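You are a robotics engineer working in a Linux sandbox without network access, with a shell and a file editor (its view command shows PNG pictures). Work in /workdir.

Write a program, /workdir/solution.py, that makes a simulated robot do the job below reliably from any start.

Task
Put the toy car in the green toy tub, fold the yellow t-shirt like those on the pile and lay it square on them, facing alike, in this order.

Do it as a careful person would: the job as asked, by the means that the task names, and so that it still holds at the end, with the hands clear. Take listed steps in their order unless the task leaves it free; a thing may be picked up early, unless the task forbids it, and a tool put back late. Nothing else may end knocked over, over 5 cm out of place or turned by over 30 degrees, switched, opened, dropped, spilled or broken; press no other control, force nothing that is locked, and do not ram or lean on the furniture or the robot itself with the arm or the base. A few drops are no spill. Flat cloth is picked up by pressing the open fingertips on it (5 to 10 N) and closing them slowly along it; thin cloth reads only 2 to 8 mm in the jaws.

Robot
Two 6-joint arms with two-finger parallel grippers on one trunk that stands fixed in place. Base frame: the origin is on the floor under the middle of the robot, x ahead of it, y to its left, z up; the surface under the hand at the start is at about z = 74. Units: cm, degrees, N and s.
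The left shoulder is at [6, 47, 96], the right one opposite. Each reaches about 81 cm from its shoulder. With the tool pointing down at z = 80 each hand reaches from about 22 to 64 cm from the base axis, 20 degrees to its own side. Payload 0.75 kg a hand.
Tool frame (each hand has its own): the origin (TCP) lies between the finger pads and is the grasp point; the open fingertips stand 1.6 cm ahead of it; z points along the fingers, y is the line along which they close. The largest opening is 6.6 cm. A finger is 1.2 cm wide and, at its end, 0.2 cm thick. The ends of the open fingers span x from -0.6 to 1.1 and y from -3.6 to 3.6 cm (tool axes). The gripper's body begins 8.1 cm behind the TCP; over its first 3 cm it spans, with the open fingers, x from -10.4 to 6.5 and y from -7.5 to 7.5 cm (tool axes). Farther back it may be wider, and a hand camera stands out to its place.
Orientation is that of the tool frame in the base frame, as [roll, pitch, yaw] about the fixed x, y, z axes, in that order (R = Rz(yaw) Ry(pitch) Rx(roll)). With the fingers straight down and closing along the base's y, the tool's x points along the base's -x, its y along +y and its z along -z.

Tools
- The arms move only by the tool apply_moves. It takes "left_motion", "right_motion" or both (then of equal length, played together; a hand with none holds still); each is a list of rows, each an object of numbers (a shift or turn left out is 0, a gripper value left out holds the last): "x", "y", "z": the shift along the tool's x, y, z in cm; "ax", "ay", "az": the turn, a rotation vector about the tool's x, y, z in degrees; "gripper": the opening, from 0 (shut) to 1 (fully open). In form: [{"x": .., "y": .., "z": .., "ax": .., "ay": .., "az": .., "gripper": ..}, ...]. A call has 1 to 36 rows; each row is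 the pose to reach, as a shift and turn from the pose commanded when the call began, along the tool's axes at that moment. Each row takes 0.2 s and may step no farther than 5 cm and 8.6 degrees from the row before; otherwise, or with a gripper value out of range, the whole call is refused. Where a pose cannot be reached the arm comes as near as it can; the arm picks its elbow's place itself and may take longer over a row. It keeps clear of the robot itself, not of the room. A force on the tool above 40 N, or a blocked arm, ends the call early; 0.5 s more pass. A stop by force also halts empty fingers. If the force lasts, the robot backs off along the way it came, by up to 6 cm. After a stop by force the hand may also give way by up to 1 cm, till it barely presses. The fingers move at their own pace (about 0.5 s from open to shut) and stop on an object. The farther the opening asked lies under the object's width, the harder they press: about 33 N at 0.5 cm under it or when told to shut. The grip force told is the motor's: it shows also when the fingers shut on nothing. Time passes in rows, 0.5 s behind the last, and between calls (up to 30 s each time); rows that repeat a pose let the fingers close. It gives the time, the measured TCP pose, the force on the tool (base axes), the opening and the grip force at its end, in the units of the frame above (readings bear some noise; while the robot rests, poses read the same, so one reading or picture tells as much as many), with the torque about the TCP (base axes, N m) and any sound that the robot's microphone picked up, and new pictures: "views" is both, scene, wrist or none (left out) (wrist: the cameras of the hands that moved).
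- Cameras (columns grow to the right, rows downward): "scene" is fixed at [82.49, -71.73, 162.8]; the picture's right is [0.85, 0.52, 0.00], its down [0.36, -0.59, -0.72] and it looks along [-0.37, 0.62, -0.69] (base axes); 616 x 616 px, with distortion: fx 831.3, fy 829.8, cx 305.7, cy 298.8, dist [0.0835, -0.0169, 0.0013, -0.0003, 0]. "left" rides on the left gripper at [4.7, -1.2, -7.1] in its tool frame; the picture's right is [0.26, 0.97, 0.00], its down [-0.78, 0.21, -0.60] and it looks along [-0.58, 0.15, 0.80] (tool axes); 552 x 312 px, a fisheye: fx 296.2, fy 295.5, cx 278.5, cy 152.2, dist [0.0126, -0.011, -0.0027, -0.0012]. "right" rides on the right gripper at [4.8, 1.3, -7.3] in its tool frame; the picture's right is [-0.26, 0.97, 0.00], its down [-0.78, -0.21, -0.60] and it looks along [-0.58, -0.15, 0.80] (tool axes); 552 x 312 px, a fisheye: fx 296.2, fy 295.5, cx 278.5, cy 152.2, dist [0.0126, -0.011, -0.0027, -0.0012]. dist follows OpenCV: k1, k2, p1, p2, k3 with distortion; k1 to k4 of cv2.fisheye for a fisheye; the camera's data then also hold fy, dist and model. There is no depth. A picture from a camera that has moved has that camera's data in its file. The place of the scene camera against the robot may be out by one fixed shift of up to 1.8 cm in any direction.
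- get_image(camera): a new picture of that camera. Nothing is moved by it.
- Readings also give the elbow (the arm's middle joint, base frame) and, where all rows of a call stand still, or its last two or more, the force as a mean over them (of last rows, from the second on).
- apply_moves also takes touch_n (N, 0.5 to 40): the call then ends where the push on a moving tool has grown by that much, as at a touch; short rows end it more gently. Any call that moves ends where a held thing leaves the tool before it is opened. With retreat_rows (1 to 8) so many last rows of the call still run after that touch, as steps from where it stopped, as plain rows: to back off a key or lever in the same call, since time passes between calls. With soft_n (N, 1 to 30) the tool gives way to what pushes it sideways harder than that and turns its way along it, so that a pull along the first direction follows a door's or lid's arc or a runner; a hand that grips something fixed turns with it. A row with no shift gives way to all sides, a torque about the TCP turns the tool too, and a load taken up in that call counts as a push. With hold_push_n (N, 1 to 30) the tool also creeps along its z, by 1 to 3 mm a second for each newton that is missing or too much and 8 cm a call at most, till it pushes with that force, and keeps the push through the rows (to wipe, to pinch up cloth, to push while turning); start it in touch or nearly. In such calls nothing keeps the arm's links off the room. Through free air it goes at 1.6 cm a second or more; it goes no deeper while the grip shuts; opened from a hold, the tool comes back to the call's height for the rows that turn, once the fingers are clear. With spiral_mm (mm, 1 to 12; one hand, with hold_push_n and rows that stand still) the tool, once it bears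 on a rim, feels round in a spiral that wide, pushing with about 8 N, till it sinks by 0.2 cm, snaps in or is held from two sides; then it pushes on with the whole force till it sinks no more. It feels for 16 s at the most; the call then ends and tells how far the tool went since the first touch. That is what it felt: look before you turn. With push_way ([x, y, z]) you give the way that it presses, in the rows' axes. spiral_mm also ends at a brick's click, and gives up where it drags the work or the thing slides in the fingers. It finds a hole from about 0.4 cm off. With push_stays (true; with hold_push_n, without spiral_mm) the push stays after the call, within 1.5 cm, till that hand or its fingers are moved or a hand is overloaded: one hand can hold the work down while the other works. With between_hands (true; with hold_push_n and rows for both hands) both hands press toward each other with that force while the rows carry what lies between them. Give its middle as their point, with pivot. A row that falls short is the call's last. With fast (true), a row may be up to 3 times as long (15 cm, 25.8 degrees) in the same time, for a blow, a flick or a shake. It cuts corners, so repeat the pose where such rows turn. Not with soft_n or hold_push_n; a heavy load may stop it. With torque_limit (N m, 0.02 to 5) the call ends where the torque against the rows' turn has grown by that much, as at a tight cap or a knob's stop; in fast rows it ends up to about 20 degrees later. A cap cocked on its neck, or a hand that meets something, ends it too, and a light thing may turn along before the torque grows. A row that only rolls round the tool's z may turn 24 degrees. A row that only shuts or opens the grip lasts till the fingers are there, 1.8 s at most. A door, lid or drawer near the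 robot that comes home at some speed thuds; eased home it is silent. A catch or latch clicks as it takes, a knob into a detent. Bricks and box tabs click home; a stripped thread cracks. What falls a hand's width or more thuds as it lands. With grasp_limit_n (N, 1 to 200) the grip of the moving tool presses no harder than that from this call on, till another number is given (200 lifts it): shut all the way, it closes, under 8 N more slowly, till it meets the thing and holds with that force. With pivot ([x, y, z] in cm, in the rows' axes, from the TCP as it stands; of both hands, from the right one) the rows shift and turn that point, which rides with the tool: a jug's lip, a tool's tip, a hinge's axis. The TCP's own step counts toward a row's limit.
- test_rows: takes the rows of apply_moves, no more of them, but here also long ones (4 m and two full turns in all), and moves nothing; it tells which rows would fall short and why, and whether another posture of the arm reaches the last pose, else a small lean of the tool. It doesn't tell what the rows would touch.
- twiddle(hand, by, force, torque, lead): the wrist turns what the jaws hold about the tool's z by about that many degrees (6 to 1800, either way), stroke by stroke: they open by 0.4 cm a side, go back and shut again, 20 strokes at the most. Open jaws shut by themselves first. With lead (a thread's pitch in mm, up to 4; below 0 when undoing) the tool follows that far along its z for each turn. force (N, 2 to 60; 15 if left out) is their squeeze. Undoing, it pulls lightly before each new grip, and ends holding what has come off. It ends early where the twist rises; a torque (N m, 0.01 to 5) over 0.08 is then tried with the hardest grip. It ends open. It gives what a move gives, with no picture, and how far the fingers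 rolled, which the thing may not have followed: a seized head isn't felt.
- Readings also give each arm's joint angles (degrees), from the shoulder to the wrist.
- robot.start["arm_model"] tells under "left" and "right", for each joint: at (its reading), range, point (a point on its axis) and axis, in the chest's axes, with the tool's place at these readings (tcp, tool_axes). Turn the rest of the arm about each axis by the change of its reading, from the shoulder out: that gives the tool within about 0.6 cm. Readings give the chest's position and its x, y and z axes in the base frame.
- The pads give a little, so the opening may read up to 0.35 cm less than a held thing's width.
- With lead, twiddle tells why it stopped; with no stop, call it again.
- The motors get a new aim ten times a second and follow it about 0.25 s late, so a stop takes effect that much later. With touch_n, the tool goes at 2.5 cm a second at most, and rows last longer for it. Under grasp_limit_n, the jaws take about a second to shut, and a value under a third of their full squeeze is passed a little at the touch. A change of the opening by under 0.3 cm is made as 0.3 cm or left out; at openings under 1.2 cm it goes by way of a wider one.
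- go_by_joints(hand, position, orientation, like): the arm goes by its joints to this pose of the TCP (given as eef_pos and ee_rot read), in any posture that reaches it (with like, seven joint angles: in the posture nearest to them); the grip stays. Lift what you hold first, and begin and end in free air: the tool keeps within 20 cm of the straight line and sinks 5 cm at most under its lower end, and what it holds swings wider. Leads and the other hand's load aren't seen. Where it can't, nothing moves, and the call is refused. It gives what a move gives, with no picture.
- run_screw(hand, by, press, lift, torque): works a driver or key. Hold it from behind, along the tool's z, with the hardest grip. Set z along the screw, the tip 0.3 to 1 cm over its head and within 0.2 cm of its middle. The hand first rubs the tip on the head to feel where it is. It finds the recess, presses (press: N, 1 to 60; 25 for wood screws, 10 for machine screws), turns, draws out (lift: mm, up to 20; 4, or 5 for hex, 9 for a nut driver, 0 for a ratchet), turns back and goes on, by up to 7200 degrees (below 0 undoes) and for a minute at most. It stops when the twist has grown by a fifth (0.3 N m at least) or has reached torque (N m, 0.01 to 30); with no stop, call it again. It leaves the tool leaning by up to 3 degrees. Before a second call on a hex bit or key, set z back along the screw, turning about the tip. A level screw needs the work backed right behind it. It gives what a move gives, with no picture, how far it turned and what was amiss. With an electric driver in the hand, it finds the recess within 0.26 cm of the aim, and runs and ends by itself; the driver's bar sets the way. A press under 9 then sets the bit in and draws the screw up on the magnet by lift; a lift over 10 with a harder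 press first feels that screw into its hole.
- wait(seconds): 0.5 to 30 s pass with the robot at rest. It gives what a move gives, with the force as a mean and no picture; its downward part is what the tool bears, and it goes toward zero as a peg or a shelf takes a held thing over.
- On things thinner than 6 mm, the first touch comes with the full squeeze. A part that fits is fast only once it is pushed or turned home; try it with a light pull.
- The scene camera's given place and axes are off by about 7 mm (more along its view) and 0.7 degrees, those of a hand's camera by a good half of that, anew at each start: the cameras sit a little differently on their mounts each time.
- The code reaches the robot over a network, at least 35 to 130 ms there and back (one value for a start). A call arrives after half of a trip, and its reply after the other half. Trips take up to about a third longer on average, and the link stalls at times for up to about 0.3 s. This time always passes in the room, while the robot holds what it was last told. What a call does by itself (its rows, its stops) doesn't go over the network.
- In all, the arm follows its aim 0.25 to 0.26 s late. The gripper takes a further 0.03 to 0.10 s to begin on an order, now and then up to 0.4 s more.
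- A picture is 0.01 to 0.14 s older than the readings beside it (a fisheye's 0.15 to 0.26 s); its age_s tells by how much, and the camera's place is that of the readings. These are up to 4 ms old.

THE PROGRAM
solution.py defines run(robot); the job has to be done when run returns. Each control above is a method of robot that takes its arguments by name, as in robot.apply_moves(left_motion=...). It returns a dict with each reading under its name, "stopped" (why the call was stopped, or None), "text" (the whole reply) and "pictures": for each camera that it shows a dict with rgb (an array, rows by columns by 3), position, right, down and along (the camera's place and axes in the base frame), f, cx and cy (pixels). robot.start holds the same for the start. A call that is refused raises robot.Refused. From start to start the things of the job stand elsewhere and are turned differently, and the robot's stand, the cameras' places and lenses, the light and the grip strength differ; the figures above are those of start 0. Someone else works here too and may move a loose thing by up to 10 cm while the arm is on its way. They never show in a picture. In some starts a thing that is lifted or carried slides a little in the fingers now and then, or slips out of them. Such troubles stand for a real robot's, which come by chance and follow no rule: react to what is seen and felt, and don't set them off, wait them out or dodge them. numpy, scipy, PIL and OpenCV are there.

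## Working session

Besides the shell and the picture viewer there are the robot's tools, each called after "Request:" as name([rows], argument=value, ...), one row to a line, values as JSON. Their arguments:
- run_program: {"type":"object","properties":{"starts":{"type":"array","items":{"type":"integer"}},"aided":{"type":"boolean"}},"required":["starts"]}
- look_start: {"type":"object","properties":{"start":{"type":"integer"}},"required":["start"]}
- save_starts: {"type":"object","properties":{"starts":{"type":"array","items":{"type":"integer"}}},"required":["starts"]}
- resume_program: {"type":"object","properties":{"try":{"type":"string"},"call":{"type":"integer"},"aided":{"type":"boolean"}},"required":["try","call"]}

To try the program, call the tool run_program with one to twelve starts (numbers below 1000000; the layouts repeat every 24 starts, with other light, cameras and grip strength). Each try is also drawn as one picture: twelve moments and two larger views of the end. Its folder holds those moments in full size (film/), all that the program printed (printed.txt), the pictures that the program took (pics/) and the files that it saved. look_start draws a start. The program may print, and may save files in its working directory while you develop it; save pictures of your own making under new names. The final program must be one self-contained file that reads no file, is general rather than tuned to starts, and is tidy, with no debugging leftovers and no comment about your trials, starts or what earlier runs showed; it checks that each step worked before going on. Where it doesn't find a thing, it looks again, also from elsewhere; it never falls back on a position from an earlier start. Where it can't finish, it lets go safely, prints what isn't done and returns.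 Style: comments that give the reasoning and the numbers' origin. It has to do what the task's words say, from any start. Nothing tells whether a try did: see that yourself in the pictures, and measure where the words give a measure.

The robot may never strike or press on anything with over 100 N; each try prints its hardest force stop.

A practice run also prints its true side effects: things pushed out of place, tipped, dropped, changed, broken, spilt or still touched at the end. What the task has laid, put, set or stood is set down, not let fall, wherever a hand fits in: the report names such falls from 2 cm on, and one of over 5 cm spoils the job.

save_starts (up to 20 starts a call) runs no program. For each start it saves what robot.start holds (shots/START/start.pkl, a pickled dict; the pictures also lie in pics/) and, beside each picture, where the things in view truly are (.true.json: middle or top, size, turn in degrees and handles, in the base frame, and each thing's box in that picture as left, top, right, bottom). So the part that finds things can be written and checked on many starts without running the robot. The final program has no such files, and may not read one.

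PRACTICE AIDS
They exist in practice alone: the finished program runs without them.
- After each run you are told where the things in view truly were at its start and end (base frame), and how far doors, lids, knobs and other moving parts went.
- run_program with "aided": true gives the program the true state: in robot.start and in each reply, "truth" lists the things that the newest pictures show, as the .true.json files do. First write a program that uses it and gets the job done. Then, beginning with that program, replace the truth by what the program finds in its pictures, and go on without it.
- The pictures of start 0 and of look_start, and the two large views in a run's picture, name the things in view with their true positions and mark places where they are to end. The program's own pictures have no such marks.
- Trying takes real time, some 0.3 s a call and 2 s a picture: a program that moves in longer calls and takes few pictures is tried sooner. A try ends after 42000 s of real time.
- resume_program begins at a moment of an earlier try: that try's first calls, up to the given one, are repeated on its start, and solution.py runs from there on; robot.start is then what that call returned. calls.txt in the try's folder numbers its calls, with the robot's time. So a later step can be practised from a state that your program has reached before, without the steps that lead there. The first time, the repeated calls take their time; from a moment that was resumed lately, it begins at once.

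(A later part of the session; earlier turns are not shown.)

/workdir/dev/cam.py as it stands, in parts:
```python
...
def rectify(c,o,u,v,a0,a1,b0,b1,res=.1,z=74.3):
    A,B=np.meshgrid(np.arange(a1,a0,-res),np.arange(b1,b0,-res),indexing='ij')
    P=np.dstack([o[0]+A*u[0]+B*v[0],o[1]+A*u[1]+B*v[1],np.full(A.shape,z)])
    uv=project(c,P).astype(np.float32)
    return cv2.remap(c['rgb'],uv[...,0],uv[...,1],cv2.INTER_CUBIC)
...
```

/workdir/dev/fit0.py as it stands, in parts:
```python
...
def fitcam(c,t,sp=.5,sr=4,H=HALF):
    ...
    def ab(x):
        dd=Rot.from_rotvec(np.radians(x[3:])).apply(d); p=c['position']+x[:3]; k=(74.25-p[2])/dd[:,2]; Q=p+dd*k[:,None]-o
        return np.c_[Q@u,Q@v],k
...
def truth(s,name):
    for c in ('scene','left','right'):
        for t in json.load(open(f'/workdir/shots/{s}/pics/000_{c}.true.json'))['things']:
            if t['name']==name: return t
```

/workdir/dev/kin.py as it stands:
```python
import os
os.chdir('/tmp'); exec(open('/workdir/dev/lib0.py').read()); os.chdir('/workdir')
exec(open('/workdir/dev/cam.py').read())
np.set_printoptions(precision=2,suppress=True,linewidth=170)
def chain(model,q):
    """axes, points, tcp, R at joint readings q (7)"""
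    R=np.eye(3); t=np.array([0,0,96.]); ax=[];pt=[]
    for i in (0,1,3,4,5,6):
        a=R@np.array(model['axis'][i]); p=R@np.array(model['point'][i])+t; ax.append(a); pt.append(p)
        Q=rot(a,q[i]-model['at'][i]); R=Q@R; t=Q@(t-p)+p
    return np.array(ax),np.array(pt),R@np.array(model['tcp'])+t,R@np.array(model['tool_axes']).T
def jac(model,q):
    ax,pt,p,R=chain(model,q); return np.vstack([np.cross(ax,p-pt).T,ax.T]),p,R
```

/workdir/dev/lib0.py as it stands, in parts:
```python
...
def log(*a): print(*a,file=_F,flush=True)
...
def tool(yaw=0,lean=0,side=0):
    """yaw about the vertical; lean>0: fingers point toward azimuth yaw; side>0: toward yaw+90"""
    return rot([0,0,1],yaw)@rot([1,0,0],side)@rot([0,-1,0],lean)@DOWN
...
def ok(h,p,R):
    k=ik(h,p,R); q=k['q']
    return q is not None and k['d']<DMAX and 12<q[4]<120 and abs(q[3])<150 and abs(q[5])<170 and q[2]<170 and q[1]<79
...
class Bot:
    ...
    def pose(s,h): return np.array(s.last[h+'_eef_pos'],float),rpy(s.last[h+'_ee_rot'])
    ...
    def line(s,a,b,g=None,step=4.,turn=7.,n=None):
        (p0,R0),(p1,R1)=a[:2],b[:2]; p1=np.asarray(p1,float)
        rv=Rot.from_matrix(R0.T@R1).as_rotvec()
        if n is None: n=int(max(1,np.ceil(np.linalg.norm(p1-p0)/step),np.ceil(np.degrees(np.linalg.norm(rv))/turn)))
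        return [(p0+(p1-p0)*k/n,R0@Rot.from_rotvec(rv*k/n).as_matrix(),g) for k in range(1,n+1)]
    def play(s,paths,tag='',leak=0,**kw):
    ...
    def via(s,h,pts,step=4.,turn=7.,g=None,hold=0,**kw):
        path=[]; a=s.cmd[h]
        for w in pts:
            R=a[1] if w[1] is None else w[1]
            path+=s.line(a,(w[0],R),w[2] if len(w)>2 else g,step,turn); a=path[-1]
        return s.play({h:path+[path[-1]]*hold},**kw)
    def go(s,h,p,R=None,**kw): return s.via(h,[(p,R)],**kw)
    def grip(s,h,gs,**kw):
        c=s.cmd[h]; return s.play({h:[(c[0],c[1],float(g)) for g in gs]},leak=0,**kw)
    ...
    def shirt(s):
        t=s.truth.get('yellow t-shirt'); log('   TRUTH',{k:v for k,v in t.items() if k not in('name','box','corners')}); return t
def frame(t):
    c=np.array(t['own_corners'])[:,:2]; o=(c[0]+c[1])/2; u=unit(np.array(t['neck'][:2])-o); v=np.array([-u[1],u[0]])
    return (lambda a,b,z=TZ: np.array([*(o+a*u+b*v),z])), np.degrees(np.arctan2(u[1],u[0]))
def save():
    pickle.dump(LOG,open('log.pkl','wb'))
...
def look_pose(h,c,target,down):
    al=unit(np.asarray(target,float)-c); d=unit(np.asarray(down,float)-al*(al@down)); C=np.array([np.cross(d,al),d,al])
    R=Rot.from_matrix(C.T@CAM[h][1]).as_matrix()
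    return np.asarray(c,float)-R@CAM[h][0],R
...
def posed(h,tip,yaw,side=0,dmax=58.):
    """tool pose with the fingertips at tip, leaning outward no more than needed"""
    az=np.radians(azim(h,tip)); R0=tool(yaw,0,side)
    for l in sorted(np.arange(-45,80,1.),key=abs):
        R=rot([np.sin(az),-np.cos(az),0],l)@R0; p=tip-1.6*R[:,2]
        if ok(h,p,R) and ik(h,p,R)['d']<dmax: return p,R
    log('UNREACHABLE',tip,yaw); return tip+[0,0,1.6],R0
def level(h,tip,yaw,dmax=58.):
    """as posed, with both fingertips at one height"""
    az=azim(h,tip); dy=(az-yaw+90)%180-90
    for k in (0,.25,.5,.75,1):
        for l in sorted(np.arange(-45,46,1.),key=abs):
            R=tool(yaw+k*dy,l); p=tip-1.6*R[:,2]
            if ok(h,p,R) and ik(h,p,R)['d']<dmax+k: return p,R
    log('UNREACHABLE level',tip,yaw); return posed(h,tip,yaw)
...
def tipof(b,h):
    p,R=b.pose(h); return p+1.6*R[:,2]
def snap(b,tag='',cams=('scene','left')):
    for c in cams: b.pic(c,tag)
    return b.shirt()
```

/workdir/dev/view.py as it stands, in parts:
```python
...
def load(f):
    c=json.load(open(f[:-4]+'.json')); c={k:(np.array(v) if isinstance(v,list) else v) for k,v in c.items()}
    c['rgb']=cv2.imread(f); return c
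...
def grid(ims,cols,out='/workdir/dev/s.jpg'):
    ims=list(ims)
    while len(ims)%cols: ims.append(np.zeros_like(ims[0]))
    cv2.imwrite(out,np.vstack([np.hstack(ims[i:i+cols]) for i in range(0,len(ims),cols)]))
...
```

View /workdir/dev/s.jpg

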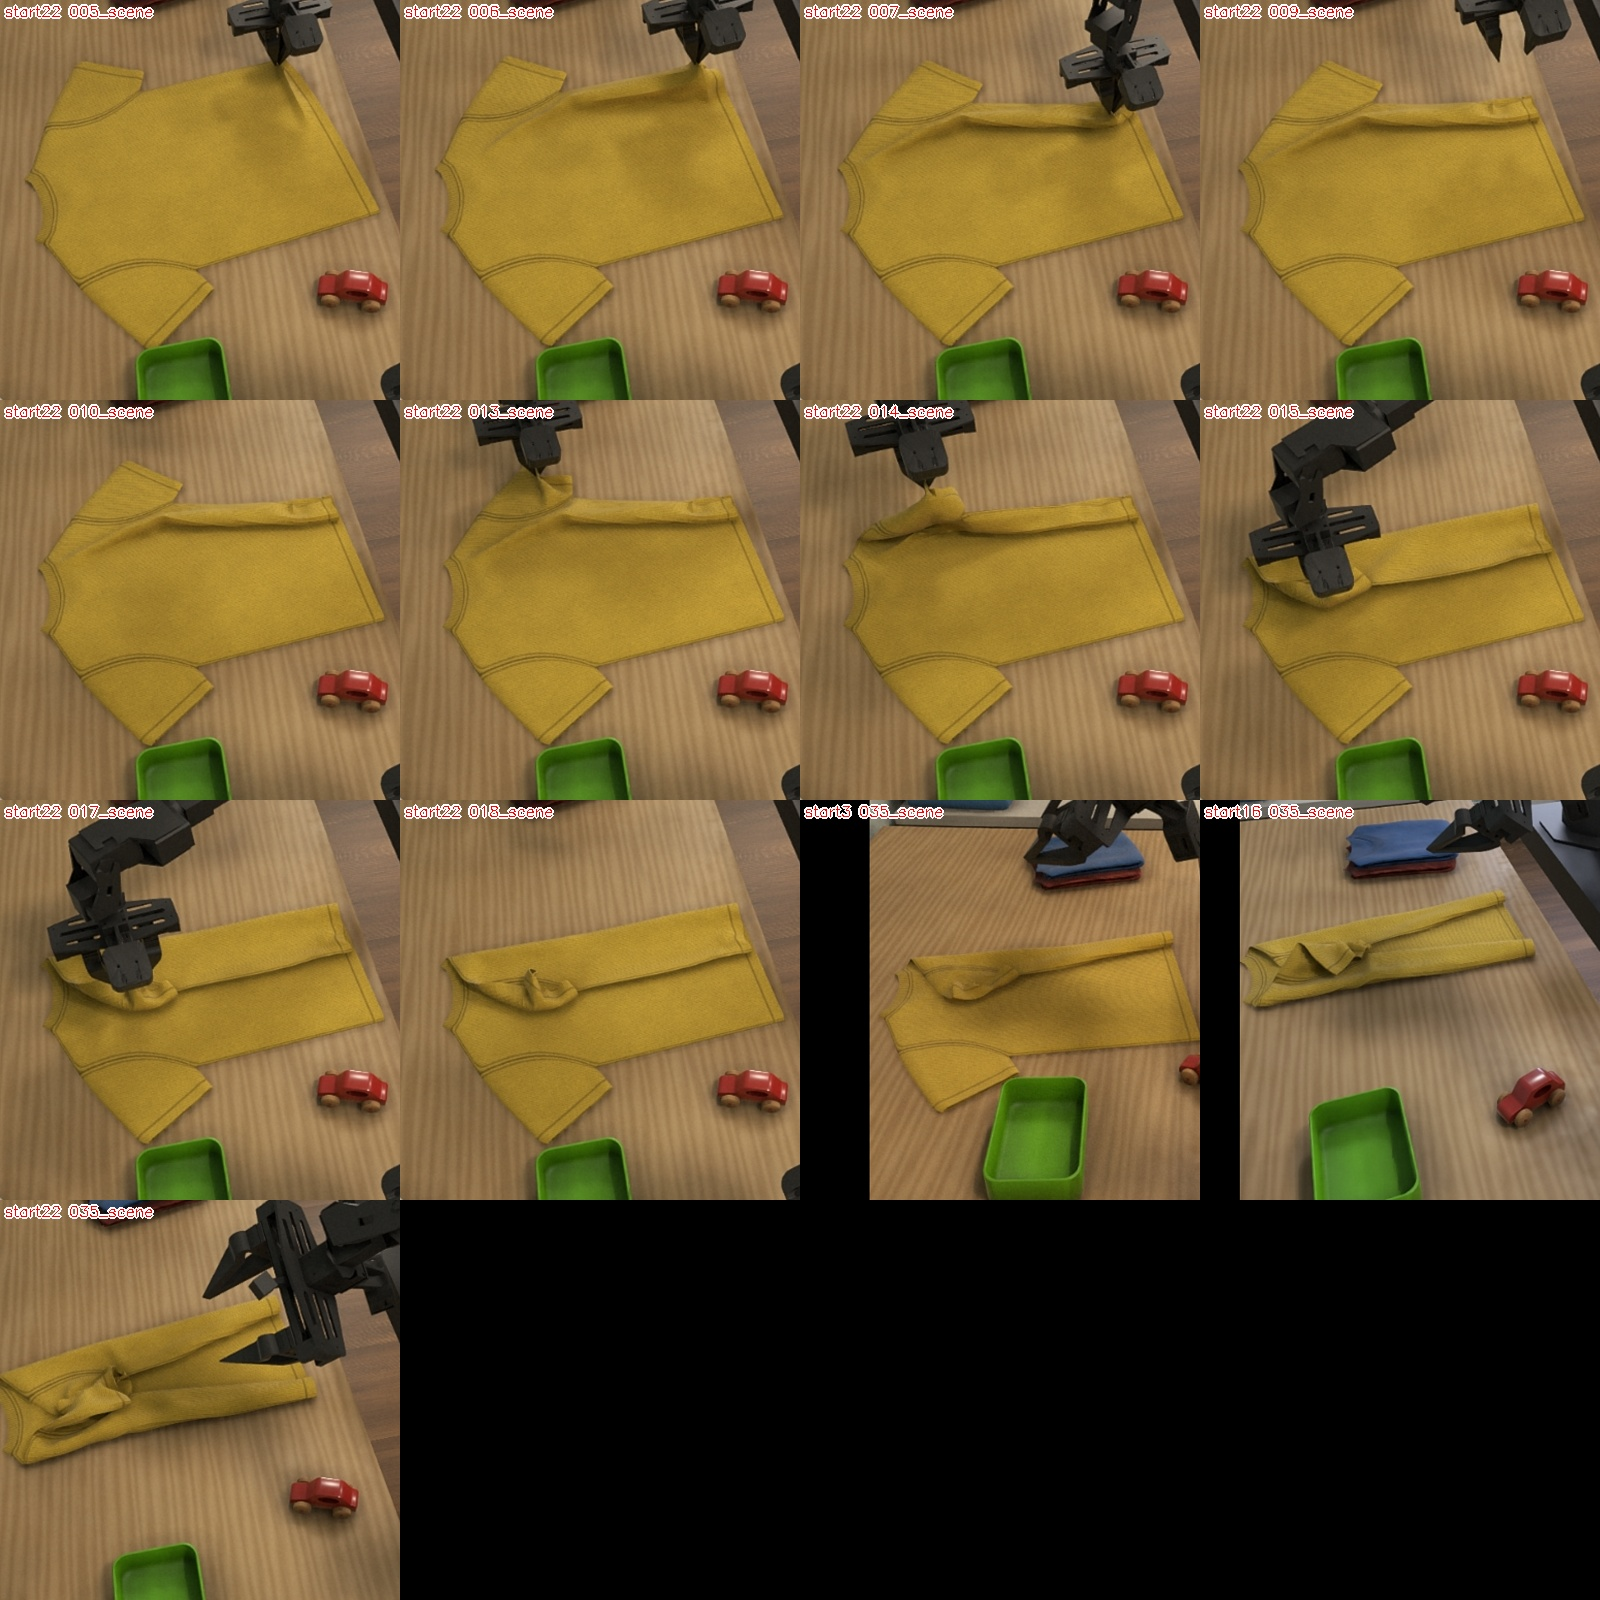

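```bash
cd /workdir; cat > dev/lib1.py <<'E'
H='right'
def mk(o,ang):
    u=np.array([np.cos(ang),np.sin(ang)]); v=np.array([-u[1],u[0]])
    return (lambda a,bb,z=TZ: np.array([*(o+a*u+bb*v),z])),np.degrees(ang)
def away(b): b.go(H,[33,-50,100],tool(0),tag='away')
def pinch(b,h,mid,yaw,w,mode=1,F=6,z=TZ+.4,pose=None,views=None):
    tip=np.array([mid[0],mid[1],z]); p,R=level(h,tip,yaw) if pose is None else (tip-1.6*pose[:,2],pose); g=w/6.6
    up=posed(h,tip+[0,0,4],yaw) if pose is None else (p+[0,0,4],R)
    b.via(h,[up,(p+[0,0,.3],R)],g=g,tag='above',hold=1)
    c=b.cmd[h]; e=p-b.pose(h)[0]; e[2]=0
    way=[float(v) for v in c[1].T@[0,0,-1]]
    b.play({h:[(c[0]+e,c[1],g)]*10},hold_push_n=F,push_way=way,tag='press')
    kw=dict(hold_push_n=F,push_way=way,tag='pinch%d'%mode)
    if mode==1: b.grip(h,[0.]*6,grasp_limit_n=30,**kw)
    if mode==2: b.grip(h,[0.]*5,grasp_limit_n=200,**kw)
    if mode==3: b.grip(h,[float(x/6.6) for x in np.arange(w-.7,1.3,-.7)]+[0.]*3,grasp_limit_n=200,**kw)
    if b.last['stopped']: b.grip(h,[0.]*4,tag='again')
    p=tipof(b,h); c=b.cmd[h]
    b.go(h,b.pose(h)[0]*UP+c[0]*[1,1,0]+UP*1.5,c[1],g=0.,step=1,tag='lift',views=views)
    log('RES',mode,w,b.last[h+'_opening'],b.last[h+'_grasp_force'])
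    if b.last[h+'_grasp_force']<15:
        b.grip(h,[.08,0,0],tag='regrip'); log('RES regrip',b.last[h+'_opening'],b.last[h+'_grasp_force'])
    return p
def letgo(b,w=3.,back=5.):
    p,R=b.cmd[H]; g=w/6.6
    b.play({H:[(p,R,g)]*3},tag='open')
    tip=p+1.6*R[:,2]; y=np.degrees(np.arctan2(-R[0,1],R[1,1]))
    q=p-R[:,2]*back
    while not ok(H,q,R) and back>0: back-=.5; q=p-R[:,2]*back
    b.via(H,[(q,R),(q+UP*4,R)],step=2,tag='up')
E
cat > dev/e7.py <<'E'
def corner(b,S,yaw,sg,A,mode):
    if A in(1,2):
        y=yaw+90*(-sg if A==2 else 1); y=yaw+90
        R0=tool(yaw+90,0)
        if A==2: R0=tool(yaw+90,-sg*-25)
        p=pinch(b,H,S(3,sg*15.6),y,4.,mode,pose=R0); q=S(3,sg*3.2,TZ+1.6); W=[]
        for t in np.linspace(0,1,9)[1:]:
            R=tool(yaw+90,0 if A==1 else sg*(25+(45-25)*t) if 0 else sg*(-25+70*t))
            W.append((p+(q-p)*(1-np.cos(np.pi*t))/2+UP*5.5*np.sin(np.pi*t)-1.6*R[:,2],R))
        b.via(H,W,step=1.5,g=0.,tag='arc'); snap(b,'held',('left',)); letgo(b,4.)
    else:
        a={3:3,4:9,5:16}[A]; w=3.5; m=16.6-.7-w/2
        p=pinch(b,H,S(a,sg*m),yaw,w,mode); q=S(a,sg*(18.6-(m-w/2)),TZ+2)
        W=[posed(H,p+(q-p)*t+UP*3*np.sin(np.pi*t),yaw,sg*45*min(1,1.3*t)) for t in np.linspace(0,1,9)[1:]]
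        b.via(H,W,step=1.5,g=0.,tag='arc'); snap(b,'held',('left',)); letgo(b)
    away(b); return snap(b,'corner')
def cuff(b,S,yaw,sg,t,f,hk,mode,w=3.5,margin=.7,roll=45,bf=9.3,da=0):
    lo,hi=np.array([24.9,20.5]),np.array([34.3,26.4]); n=np.array([-.53,.85])
    G=lo+f*(hi-lo)-(w/2+margin)*n
    shift=np.array(t['own_corners'][3 if sg<0 else 2])-b.c0[3 if sg<0 else 2]; shift[2]=0; log('shift',shift)
    y0=yaw+sg*32; y1=yaw-sg*32
    p=pinch(b,H,S(G[0],sg*G[1])+shift,y0,w,mode,views='wrist')
    G=G-n*w/2
    q=S(G[0]+da,sg*(2*bf-G[1]),TZ+2.2); L=np.linalg.norm(q-p)/2
    W=[posed(H,p+(q-p)*t+UP*hk*L*min(1,np.sin(np.pi*t)*1.15),y0+(y1-y0)*t,sg*roll*min(1,1.3*t)) for t in np.linspace(0,1,13)[2:]]
    b.via(H,W,step=2,g=0.,tag='arc'); snap(b,'held',('left',)); letgo(b)
    away(b); return snap(b,'cuff')
VAR={(22.9,-3.1):(1,.8,.6),(36.5,7.2):(2,.8,.6),(29.4,6.4):(3,.8,.6),(36.4,13.4):(4,.8,.6),(41.1,-6.3):(5,.8,.6),(34.1,5.4):(0,.8,.95),(38.5,17.3):(2,.55,.6),(34.0,2.9):(0,.45,.8)}
def run(robot):
    b=Bot(robot); t=b.shirt(); S,yaw=frame(t); b.c0=np.array(t['own_corners'])
    A,f,hk=VAR[tuple(b.truth['toy car']['centre'][:2])]; modes=[1,2,3,1,2,3,1,2,3][A:]
    try:
        b.via('left',[([36,12,108],tool(-80,30)),look_pose('left',[41,-1,115],S(21,-5),S(-1,0)-S(0,0))],tag='obs')
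        away(b); snap(b,'flat')
        for sg in(-1,1):
            if A: t=corner(b,S,yaw,sg,A,modes.pop(0))
            t=cuff(b,S,yaw,sg,t,f,hk,modes.pop(0))
            if sg<0:
                c=np.array(t['own_corners']); d=(c-b.c0)[1:3,:2]; ang=np.arctan2(*(c[2]-c[1])[1::-1])-np.arctan2(*(b.c0[2]-b.c0[1])[1::-1])+np.radians(yaw)
                S,yaw=mk(c[1,:2]-16.62*np.array([-np.sin(ang),np.cos(ang)]),ang); b.c0=c
    finally: save()
E
python3 - <<'E'
import re
s=open('/workdir/dev/e7.py').read()
s=s.replace("        y=yaw+90*(-sg if A==2 else 1); y=yaw+90\n","        y=yaw+90\n").replace("tool(yaw+90,-sg*-25)","tool(yaw+90,-sg*20)").replace("0 if A==1 else sg*(25+(45-25)*t) if 0 else sg*(-25+70*t)","0 if A==1 else sg*(-20+65*t)")
open('/workdir/dev/e7.py','w').write(s)
E
cat dev/lib0.py dev/lib1.py dev/e7.py > solution.py
cat > dev/fake.py <<'E'
"""kinematic stand-in for the robot: checks that a program runs and its rows are legal"""
import pickle,sys,json,os,numpy as np
from scipy.spatial.transform import Rotation as Rot
class Fake:
    class Refused(Exception): pass
    def __init__(s,n):
        s.start=pickle.load(open(f'/workdir/shots/{n}/start.pkl','rb')); T={}
        for c in('scene','left','right'):
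            for t in json.load(open(f'/workdir/shots/{n}/pics/000_{c}.true.json'))['things']: T[t['name']]=t
        s.start['truth']=list(T.values()); s.s=dict(s.start); s.t=0
    def apply_moves(s,**k):
        for h in('left','right'):
            rows=k.get(h+'_motion')
            if not rows: continue
            assert len(rows)<=36
            p0=np.array(s.s[h+'_eef_pos']);R0=Rot.from_euler('xyz',s.s[h+'_ee_rot'],degrees=True); d0=np.zeros(3);r0=Rot.identity()
            for r in rows:
                d=np.array([r.get(a,0) for a in'xyz']); q=Rot.from_rotvec(np.radians([r.get(a,0) for a in('ax','ay','az')]))
                assert np.linalg.norm(d-d0)<=5 and np.degrees((r0.inv()*q).magnitude())<=8.6,(d,d0); d0,r0=d,q
                if 'gripper' in r: assert 0<=r['gripper']<=1; s.s[h+'_opening']=max(.3,r['gripper']*6.6); s.s[h+'_grasp_force']=30.*(r['gripper']==0)
            s.s[h+'_eef_pos']=list(p0+R0.apply(d0)); s.s[h+'_ee_rot']=list((R0*r0).as_euler('xyz',degrees=True))
        s.t+=.2*len(rows or k.get('left_motion'))+.6; s.s.update(time=round(s.t,1),stopped=None,text=''); return dict(s.s)
    def get_image(s,camera): return dict(s.s)
if __name__=='__main__':
    os.chdir('/tmp'); g={}; exec(open('/workdir/solution.py').read(),g)
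    for n in sys.argv[1:]:
        f=Fake(int(n)); g['log']('=== start',n); g['run'](f); print(n,'t',round(f.t))
    os.system("grep -E '===|!!|UNREACH' /tmp/log.txt | cut -c1-170 | head -40")
E
python3 dev/fake.py 3 16 8 13 11 2 9 23
```

```text
=== start 3
=== start 16
=== start 8
=== start 13
=== start 11
=== start 2
=== start 9
=== start 23
3 t 86
16 t 87
8 t 81
13 t 80
11 t 79
2 t 49
9 t 87
23 t 47
```

Request:
run_program(starts=[3,16,8,13,11,2,9,23], aided=true)

```text
start 3: the program ran to its end; ended at 103 s after 50 calls; force stops 0; side effects: none; picture: runs/010_start3/film.png
truly, at the start (base frame, cm): toy car middle [22.9, -3.1, 76.2], turned -28.0 degrees; toy tub top [43.2, 8.4, 74.4], turned -88.0 degrees; yellow t-shirt middle [48.1, -23.9, 74.2], its own corners (two of the hem, then the upper outer ends) [[27.2, -43.3, 74.2], [23.1, -10.2, 74.2], [56.4, 2.5, 74.3], [62.6, -47.6, 74.3]], the middle of its top edge [68.2, -21.5, 74.2], 100% lying open; green toy tub middle [43.2, 8.4, 76.2], turned -88.0 degrees; folded blue t-shirt middle [44.7, -66.3, 77.1], turned -72.0 degrees; folded red t-shirt middle [45.7, -65.2, 75.0], turned -75.0 degrees
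truly, at the end (base frame, cm): toy car middle [22.9, -3.1, 76.2], turned -28.0 degrees; toy tub top [43.2, 8.4, 74.4], turned -88.0 degrees; yellow t-shirt middle [45.7, -24.2, 74.8], its own corners (two of the hem, then the upper outer ends) [[23.8, -22.7, 75.4], [29.5, -24.1, 76.0], [61.2, -26.1, 76.5], [57.0, -15.5, 75.3]], the middle of its top edge [63.9, -20.6, 74.2], 41% lying open; folded blue t-shirt middle [44.7, -66.3, 77.1], turned -72.0 degrees; folded red t-shirt middle [45.7, -65.2, 75.0], turned -75.0 degrees; green toy tub middle [43.2, 8.4, 76.2], turned -88.0 degrees

start 16: the program ran to its end; ended at 107 s after 51 calls; force stops 0; side effects: none; picture: runs/010_start16/film.png
truly, at the start (base frame, cm): toy car middle [36.5, 7.2, 76.2], turned 20.0 degrees; toy tub top [56.4, 10.5, 74.4], turned -89.0 degrees; yellow t-shirt middle [48.1, -28.9, 74.2], its own corners (two of the hem, then the upper outer ends) [[27.2, -48.3, 74.2], [23.1, -15.2, 74.2], [56.4, -2.5, 74.3], [62.6, -52.6, 74.3]], the middle of its top edge [68.2, -26.5, 74.2], 100% lying open; folded blue t-shirt middle [41.4, -64.3, 77.1], turned -95.0 degrees; folded red t-shirt middle [42.4, -64.5, 75.0], turned -98.0 degrees; green toy tub middle [56.4, 10.5, 76.2], turned -89.0 degrees
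truly, at the end (base frame, cm): toy car middle [36.5, 7.2, 76.2], turned 20.0 degrees; toy tub top [56.4, 10.5, 74.4], turned -89.0 degrees; yellow t-shirt middle [46.5, -30.5, 74.9], its own corners (two of the hem, then the upper outer ends) [[31.1, -46.6, 74.2], [27.3, -34.3, 77.7], [60.5, -34.2, 76.5], [60.1, -25.2, 75.0]], the middle of its top edge [64.6, -27.2, 74.2], 47% lying open; folded blue t-shirt middle [41.4, -64.3, 77.1], turned -95.0 degrees; folded red t-shirt middle [42.4, -64.5, 75.0], turned -98.0 degrees; green toy tub middle [56.4, 10.5, 76.2], turned -89.0 degrees

start 8: the program ran to its end; ended at 99 s after 49 calls; force stops 0; side effects: none; picture: runs/010_start8/film.png
truly, at the start (base frame, cm): toy car middle [29.4, 6.4, 76.2], turned -46.0 degrees; toy tub top [48.9, 13.0, 74.4], turned -103.0 degrees; yellow t-shirt middle [48.1, -23.9, 74.2], its own corners (two of the hem, then the upper outer ends) [[27.2, -43.3, 74.2], [23.1, -10.2, 74.2], [56.4, 2.5, 74.3], [62.6, -47.5, 74.3]], the middle of its top edge [68.2, -21.4, 74.2], 100% lying open; green toy tub middle [48.9, 13.0, 76.2], turned -103.0 degrees
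truly, at the end (base frame, cm): toy car middle [29.4, 6.4, 76.2], turned -46.0 degrees; toy tub top [48.9, 13.0, 74.4], turned -103.0 degrees; yellow t-shirt middle [46.7, -24.6, 74.8], its own corners (two of the hem, then the upper outer ends) [[24.5, -27.7, 75.1], [27.2, -25.3, 75.6], [60.5, -28.8, 76.1], [58.3, -19.0, 75.6]], the middle of its top edge [65.8, -22.2, 74.2], 47% lying open; folded blue t-shirt middle [37.1, -62.3, 77.1], turned -90.0 degrees; folded red t-shirt middle [38.1, -62.0, 75.0], turned -92.0 degrees; green toy tub middle [48.9, 13.0, 76.2], turned -103.0 degrees

start 13: the program ran to its end; ended at 94 s after 49 calls; force stops 0; side effects: none; picture: runs/010_start13/film.png
truly, at the start (base frame, cm): toy car middle [36.4, 13.4, 76.2], turned 7.0 degrees; toy tub top [49.7, 11.8, 74.4], turned -99.0 degrees; yellow t-shirt middle [48.1, -23.9, 74.2], its own corners (two of the hem, then the upper outer ends) [[27.2, -43.3, 74.2], [23.1, -10.2, 74.2], [56.4, 2.5, 74.3], [62.6, -47.5, 74.3]], the middle of its top edge [68.2, -21.4, 74.2], 100% lying open; green toy tub middle [49.7, 11.8, 76.2], turned -99.0 degrees
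truly, at the end (base frame, cm): toy car middle [36.4, 13.4, 76.2], turned 7.0 degrees; toy tub top [49.7, 11.8, 74.4], turned -99.0 degrees; yellow t-shirt middle [47.0, -24.4, 74.8], its own corners (two of the hem, then the upper outer ends) [[26.8, -25.7, 74.6], [24.6, -25.3, 74.7], [58.4, -26.8, 76.0], [59.0, -16.9, 74.8]], the middle of its top edge [66.0, -23.7, 74.2], 49% lying open; folded blue t-shirt middle [41.8, -63.9, 77.1], turned -75.0 degrees; folded red t-shirt middle [42.8, -62.7, 75.0], turned -78.0 degrees; green toy tub middle [49.7, 11.8, 76.2], turned -99.0 degrees

start 11: the program ran to its end; ended at 96 s after 49 calls; force stops 0; side effects: none; picture: runs/010_start11/film.png
truly, at the start (base frame, cm): toy car middle [41.1, -6.3, 76.2], turned 83.0 degrees; toy tub top [55.3, 9.3, 74.4], turned -56.0 degrees; yellow t-shirt middle [47.3, -30.1, 74.2], its own corners (two of the hem, then the upper outer ends) [[26.1, -49.2, 74.2], [22.5, -16.0, 74.2], [56.1, -3.8, 74.3], [61.4, -54.0, 74.3]], the middle of its top edge [67.5, -28.0, 74.2], 100% lying open; green toy tub middle [55.3, 9.3, 76.2], turned -56.0 degrees
truly, at the end (base frame, cm): toy car middle [41.1, -6.3, 76.2], turned 83.0 degrees; toy tub top [55.3, 9.3, 74.4], turned -56.0 degrees; yellow t-shirt middle [46.9, -29.4, 74.8], its own corners (two of the hem, then the upper outer ends) [[28.0, -40.4, 75.9], [27.7, -17.1, 74.2], [59.3, -34.2, 75.4], [58.4, -22.3, 75.8]], the middle of its top edge [65.9, -29.5, 74.2], 50% lying open; folded blue t-shirt middle [48.4, -73.4, 77.1], turned -63.0 degrees; folded red t-shirt middle [49.1, -73.0, 75.0], turned -65.0 degrees; green toy tub middle [55.3, 9.3, 76.2], turned -56.0 degrees

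start 2: the program ran to its end; ended at 55 s after 26 calls; force stops 0; side effects: none; picture: runs/010_start2/film.png
truly, at the start (base frame, cm): toy car middle [34.1, 5.4, 76.2], turned 75.0 degrees; toy tub top [47.3, 14.6, 74.4], turned -100.0 degrees; yellow t-shirt middle [49.2, -24.7, 74.2], its own corners (two of the hem, then the upper outer ends) [[28.9, -44.7, 74.2], [23.8, -11.8, 74.2], [56.7, 2.0, 74.3], [64.5, -47.9, 74.3]], the middle of its top edge [69.2, -21.6, 74.2], 100% lying open; green toy tub middle [47.3, 14.6, 76.2], turned -100.0 degrees
truly, at the end (base frame, cm): toy car middle [34.1, 5.4, 76.2], turned 75.0 degrees; toy tub top [47.3, 14.6, 74.4], turned -100.0 degrees; yellow t-shirt middle [50.3, -24.2, 74.9], its own corners (two of the hem, then the upper outer ends) [[34.6, -42.4, 74.2], [27.6, -15.3, 75.7], [61.6, -27.9, 75.4], [61.6, -17.3, 75.1]], the middle of its top edge [69.3, -22.3, 74.2], 55% lying open; folded blue t-shirt middle [37.0, -67.7, 77.1], turned -96.0 degrees; folded red t-shirt middle [38.0, -68.0, 75.0], turned -99.0 degrees; green toy tub middle [47.3, 14.6, 76.2], turned -100.0 degrees

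start 9: the program ran to its end; ended at 113 s after 51 calls; force stops 0; side effects: none; picture: runs/010_start9/film.png
truly, at the start (base frame, cm): toy car middle [38.5, 17.3, 76.2], turned -74.0 degrees; toy tub top [56.8, 15.8, 74.4], turned -86.0 degrees; yellow t-shirt middle [50.2, -24.7, 74.2], its own corners (two of the hem, then the upper outer ends) [[29.1, -43.9, 74.2], [25.3, -10.8, 74.2], [58.8, 1.6, 74.3], [64.4, -48.5, 74.3]], the middle of its top edge [70.4, -22.5, 74.2], 100% lying open; green toy tub middle [56.8, 15.8, 76.2], turned -86.0 degrees
truly, at the end (base frame, cm): toy car middle [38.5, 17.3, 76.2], turned -74.0 degrees; toy tub top [56.8, 15.8, 74.4], turned -86.0 degrees; yellow t-shirt middle [47.2, -24.7, 74.8], its own corners (two of the hem, then the upper outer ends) [[26.1, -24.3, 74.6], [27.4, -26.7, 76.5], [58.2, -27.3, 77.5], [59.8, -18.6, 75.7]], the middle of its top edge [66.0, -24.6, 74.2], 46% lying open; folded blue t-shirt middle [43.1, -59.9, 77.1], turned -103.0 degrees; folded red t-shirt middle [44.0, -60.0, 75.0], turned -105.0 degrees; green toy tub middle [56.8, 15.8, 76.2], turned -86.0 degrees

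start 23: the program ran to its end; ended at 56 s after 27 calls; force stops 0; side effects: none; picture: runs/010_start23/film.png
truly, at the start (base frame, cm): toy car middle [34.0, 2.9, 76.2], turned 119.0 degrees; toy tub top [49.0, 14.5, 74.4], turned -65.0 degrees; yellow t-shirt middle [47.6, -24.0, 74.2], its own corners (two of the hem, then the upper outer ends) [[27.6, -44.3, 74.2], [22.0, -11.5, 74.2], [54.6, 2.8, 74.3], [63.2, -46.9, 74.3]], the middle of its top edge [67.6, -20.5, 74.2], 100% lying open; green toy tub middle [49.0, 14.5, 76.2], turned -65.0 degrees
truly, at the end (base frame, cm): toy car middle [34.0, 2.9, 76.2], turned 119.0 degrees; toy tub top [49.0, 14.5, 74.4], turned -65.0 degrees; yellow t-shirt middle [48.6, -23.7, 75.0], its own corners (two of the hem, then the upper outer ends) [[32.0, -42.4, 74.2], [26.5, -15.8, 75.8], [62.4, -23.2, 76.8], [59.2, -17.5, 74.8]], the middle of its top edge [67.3, -19.7, 74.2], 56% lying open; folded blue t-shirt middle [42.2, -67.8, 77.1], turned -111.0 degrees; folded red t-shirt middle [43.1, -67.5, 75.0], turned -113.0 degrees; green toy tub middle [49.0, 14.5, 76.2], turned -65.0 degrees
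```

```bash
cd /workdir; grep -h RES runs/010_*/log.txt | sort | tr '\n' ';'; cat > dev/top.py <<'E'
"""top views (shirt's first frame, hem at the bottom) of the left observer's pictures of a run"""
import os,pickle,sys
_d=os.getcwd(); os.chdir('/tmp')
exec(open('/workdir/dev/lib0.py').read()); exec(open('/workdir/dev/view.py').read()); exec(open('/workdir/dev/fit0.py').read()); os.chdir(_d)
HN=np.array([(0,16.62),(26.4,16.6),(24.9,20.5),(34.3,26.4),(39.85,16.7),(44.3,6.3),(45.1,5.45),(43.8,2.9),(43.55,0)])
def tops(run,tags=None,box=(-6,48,-28,28),res=.2):
    L=pickle.load(open(f'/workdir/runs/{run}/log.pkl','rb')); out=[]; x=None
    for e in L:
        c=(e['rep'].get('pictures') or {}).get('left')
        if c is None or 'last' not in e: continue
        c={k:(np.array(v) if isinstance(v,list) else v) for k,v in c.items()}
        if x is None:
            t=[k for k in e['rep']['truth'] if k['name']=='yellow t-shirt'][0]; S,yaw=frame(t); x=fitcam(c,t,H=HN)[0]; o=S(0,0);u=S(1,0)-o;v=S(0,1)-o
        if tags and e['tag'] not in tags: continue
        Q=Rot.from_rotvec(np.radians(x[3:])); c['position']=c['position']+x[:3]
        for k in('right','down','along'): c[k]=Q.apply(c[k])
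        im=np.ascontiguousarray(rectify(c,o,u,v,*box,res=res,z=74.5)[...,::-1])
        for bb in(-9.45,9.45):
            X=int((box[3]-bb)/res)
            for Y in range(0,im.shape[0],8): cv2.line(im,(X,Y),(X,Y+1),(255,0,0),1)
        tx=run[9:]+' '+e['tag']; cv2.putText(im,tx,(2,12),0,.4,(255,255,255),3);cv2.putText(im,tx,(2,12),0,.4,(0,0,255),1); out.append(im)
    return out
E
cat > /tmp/v.py <<'E'
exec(open('/workdir/dev/top.py').read())
ims=[]
for s in (3,16,9,8,13,11): ims+=tops(f'010_start{s}',('corner','cuff'))
for s in (2,23): ims+=tops(f'010_start{s}',('corner','cuff'))
grid(ims,4)
E
python3 /tmp/v.py
```

```text
RES 1 3.5 0.27 32.8;RES 1 3.5 0.29 33.2;RES 1 3.5 0.32 33.0;RES 1 3.5 0.32 33.0;RES 1 3.5 0.35 32.3;RES 1 3.5 0.38 24.3;RES 1 3.5 0.4 3.9;RES 1 3.5 0.53 2.1;RES 1 4.0 0.32 32.9;RES 2 3.5 0.2 32.7;RES 2 3.5 0.21 24.0;RES 2 3.5 0.3 32.8;RES 2 3.5 0.32 32.8;RES 2 3.5 0.33 32.8;RES 2 3.5 0.35 30.3;RES 2 3.5 0.43 4.7;RES 2 4.0 0.35 10.2;RES 2 4.0 0.35 7.6;RES 2 4.0 0.36 10.9;RES 3 3.5 0.2 32.7;RES 3 3.5 0.23 33.2;RES 3 3.5 0.38 23.8;RES 3 3.5 0.38 8.7;RES 3 3.5 0.45 9.5;RES 3 3.5 0.46 6.9;RES 3 3.5 0.48 5.0;RES 3 4.0 0.36 12.4;RES 3 4.0 0.38 11.3;RES regrip 0.25 33.2;RES regrip 0.26 32.8;RES regrip 0.29 32.5;RES regrip 0.29 32.6;RES regrip 0.29 32.7;RES regrip 0.3 33.1;RES regrip 0.32 32.8;RES regrip 0.32 33.0;RES regrip 0.33 24.1;RES regrip 0.33 33.3;RES regrip 0.34 33.1;RES regrip 0.35 24.0;
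```

View /workdir/dev/s.jpg

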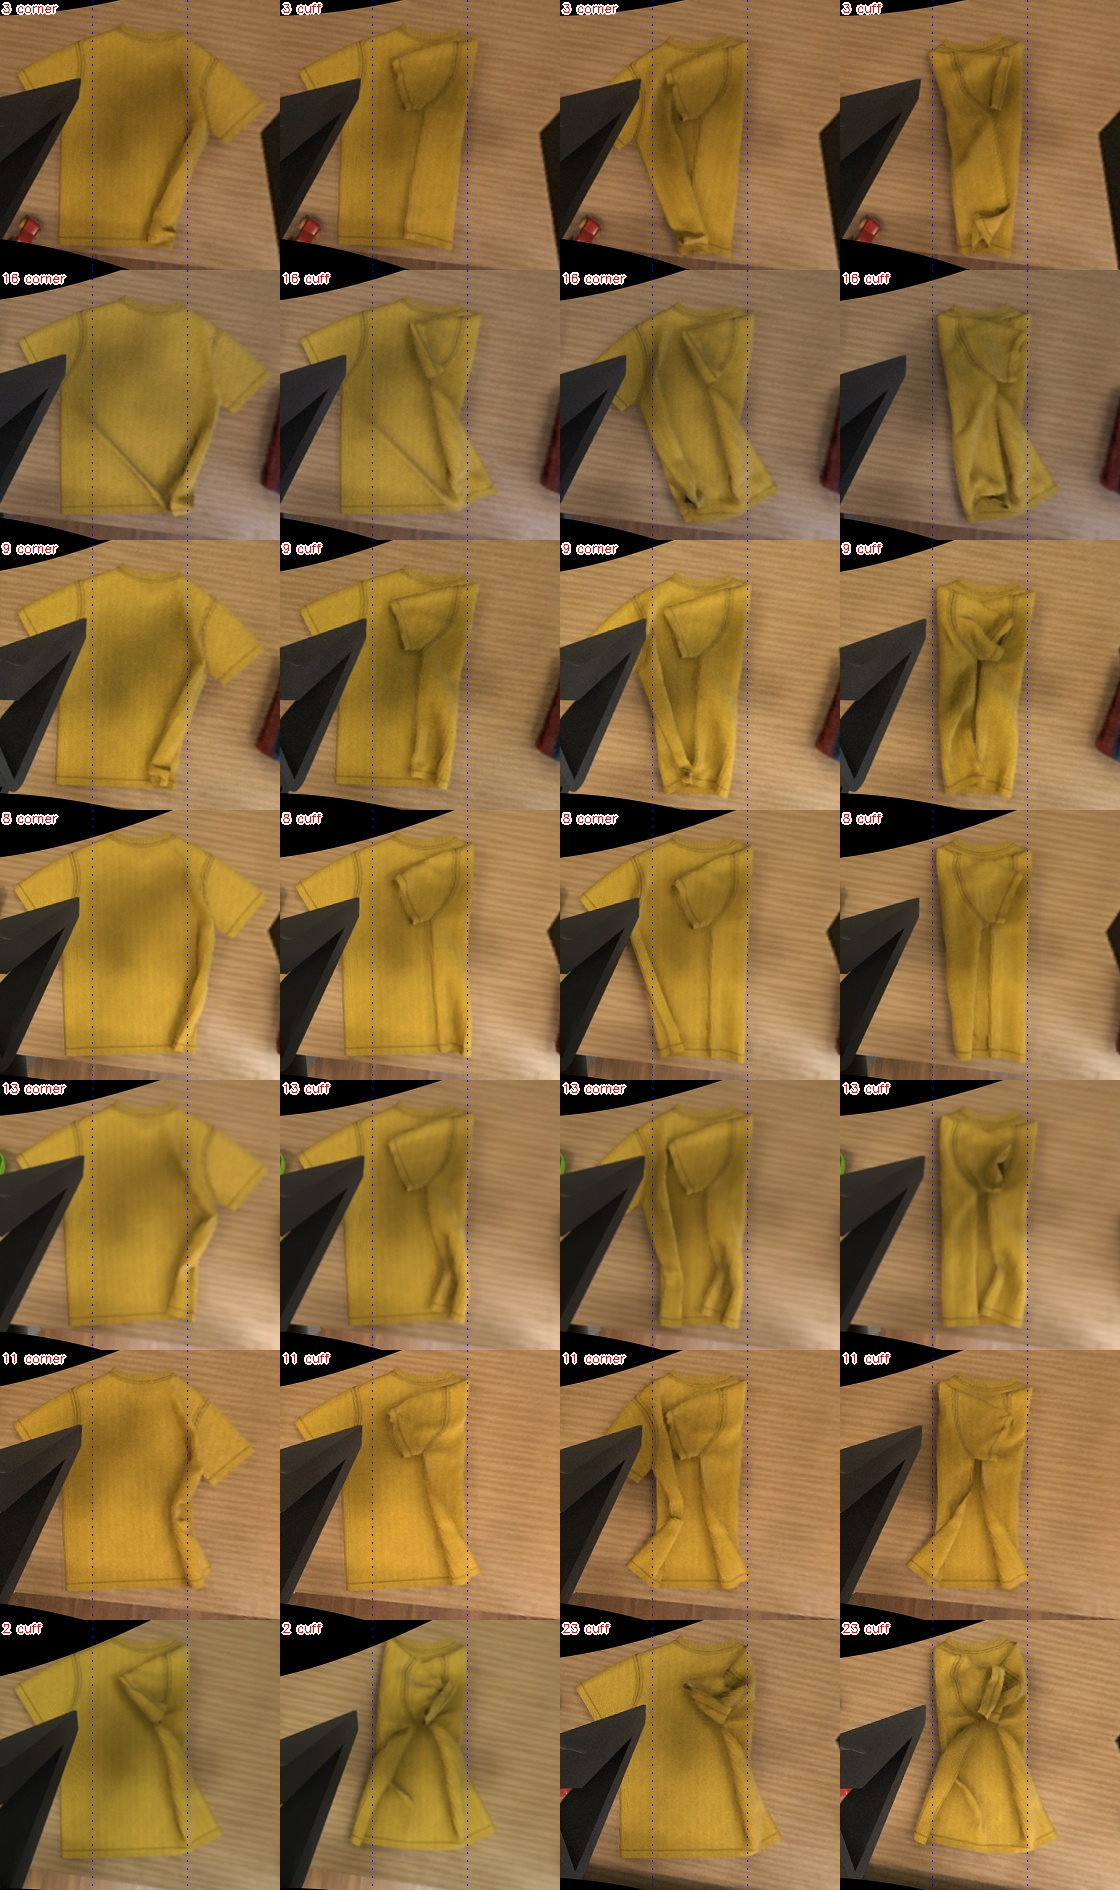

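```bash
cd /workdir
cat > /tmp/v.py <<'E'
exec(open('/workdir/dev/top.py').read())
ims=tops('010_start8',None,(-4,48,-22,22),.125)[1:]
grid(ims,4)
E
python3 /tmp/v.py; grep -A0 -E "TRUTH" runs/010_start8/log.txt | python3 -c "
import sys,re
for l in sys.stdin:
    print(re.search(r\"'own_corners': (\[\[.*?\]\])\",l).group(1), re.search(r\"'neck': (\[.*?\])\",l).group(1))"; grep -v TRUTH runs/010_start8/log.txt | grep -E "arc|lift|pinch" | cut -c1-120
```

```text
[[27.2, -43.3, 74.2], [23.1, -10.2, 74.2], [56.4, 2.5, 74.3], [62.6, -47.5, 74.3]] [68.2, -21.4, 74.2]
7 pinch1 r t 20.6 cmd [ 29.5 -40.9  75. ] err [0.4 0.5 0.8] F [-0.9, -0.3, 10.2] op 0.66 4.6  
8 lift r t 22.4 cmd [ 29.5 -40.9  77.3] err [0.1 0.5 0.3] F [4.4, 2.3, -6.6] op 0.38 24.3  
9 arc r t 25.8 cmd [ 28.8 -31.4  77.1] err [0.2 0.  0.6] F [-2.6, -7.1, 3.2] op 0.35 24.1  
18 pinch2 r t 39.2 cmd [ 58.4 -45.6  75.1] err [0.3 0.6 0.7] F [-6.7, 0.4, 9.7] op 0.21 24.0  
19 lift r t 40.4 cmd [ 58.4 -45.6  77.3] err [-0.3  0.6 -1.3] F [12.7, 0.5, -5.8] op 0.21 24.0  
20 arc r t 45.9 cmd [ 58.4 -18.6  77.3] err [-0.1  0.   0. ] F [-12.8, -11.5, 4.3] op 0.17 24.0  
29 pinch3 r t 60.8 cmd [ 25.4 -13.9  75. ] err [0.4 0.6 0.8] F [-1.5, -6.0, 9.6] op 0.38 24.1  
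30 lift r t 62.0 cmd [ 25.4 -13.9  77.3] err [ 0.1  0.1 -0.4] F [3.2, 4.3, -5.7] op 0.38 23.8  
31 arc r t 65.5 cmd [ 26.8 -22.8  77.1] err [0.3 0.7 0.5] F [2.0, 2.4, 3.5] op 0.38 24.2  
40 pinch1 r t 84.3 cmd [52.1 -1.9 75.3] err [0.5 0.4 0.8] F [-7.0, -8.3, 9.3] op 0.53 3.2  
41 lift r t 85.6 cmd [52.1 -1.9 77.5] err [ 0.2  0.  -1.5] F [10.2, 10.4, -3.0] op 0.53 2.1  
43 arc r t 92.5 cmd [ 58.8 -27.5  77.3] err [-0.   0.7 -0. ] F [1.3, 0.8, 3.6] op 0.32 24.0  Traceback (most recent call last):
  File "<string>", line 4, in <module>
    print(re.search(r"'own_corners': (\[\[.*?\]\])",l).group(1), re.search(r"'neck': (\[.*?\])",l).group(1))
          ^^^^^^^^^^^^^^^^^^^^^^^^^^^^^^^^^^^^^^^^^^^^^^^^^^
AttributeError: 'NoneType' object has no attribute 'group'
```

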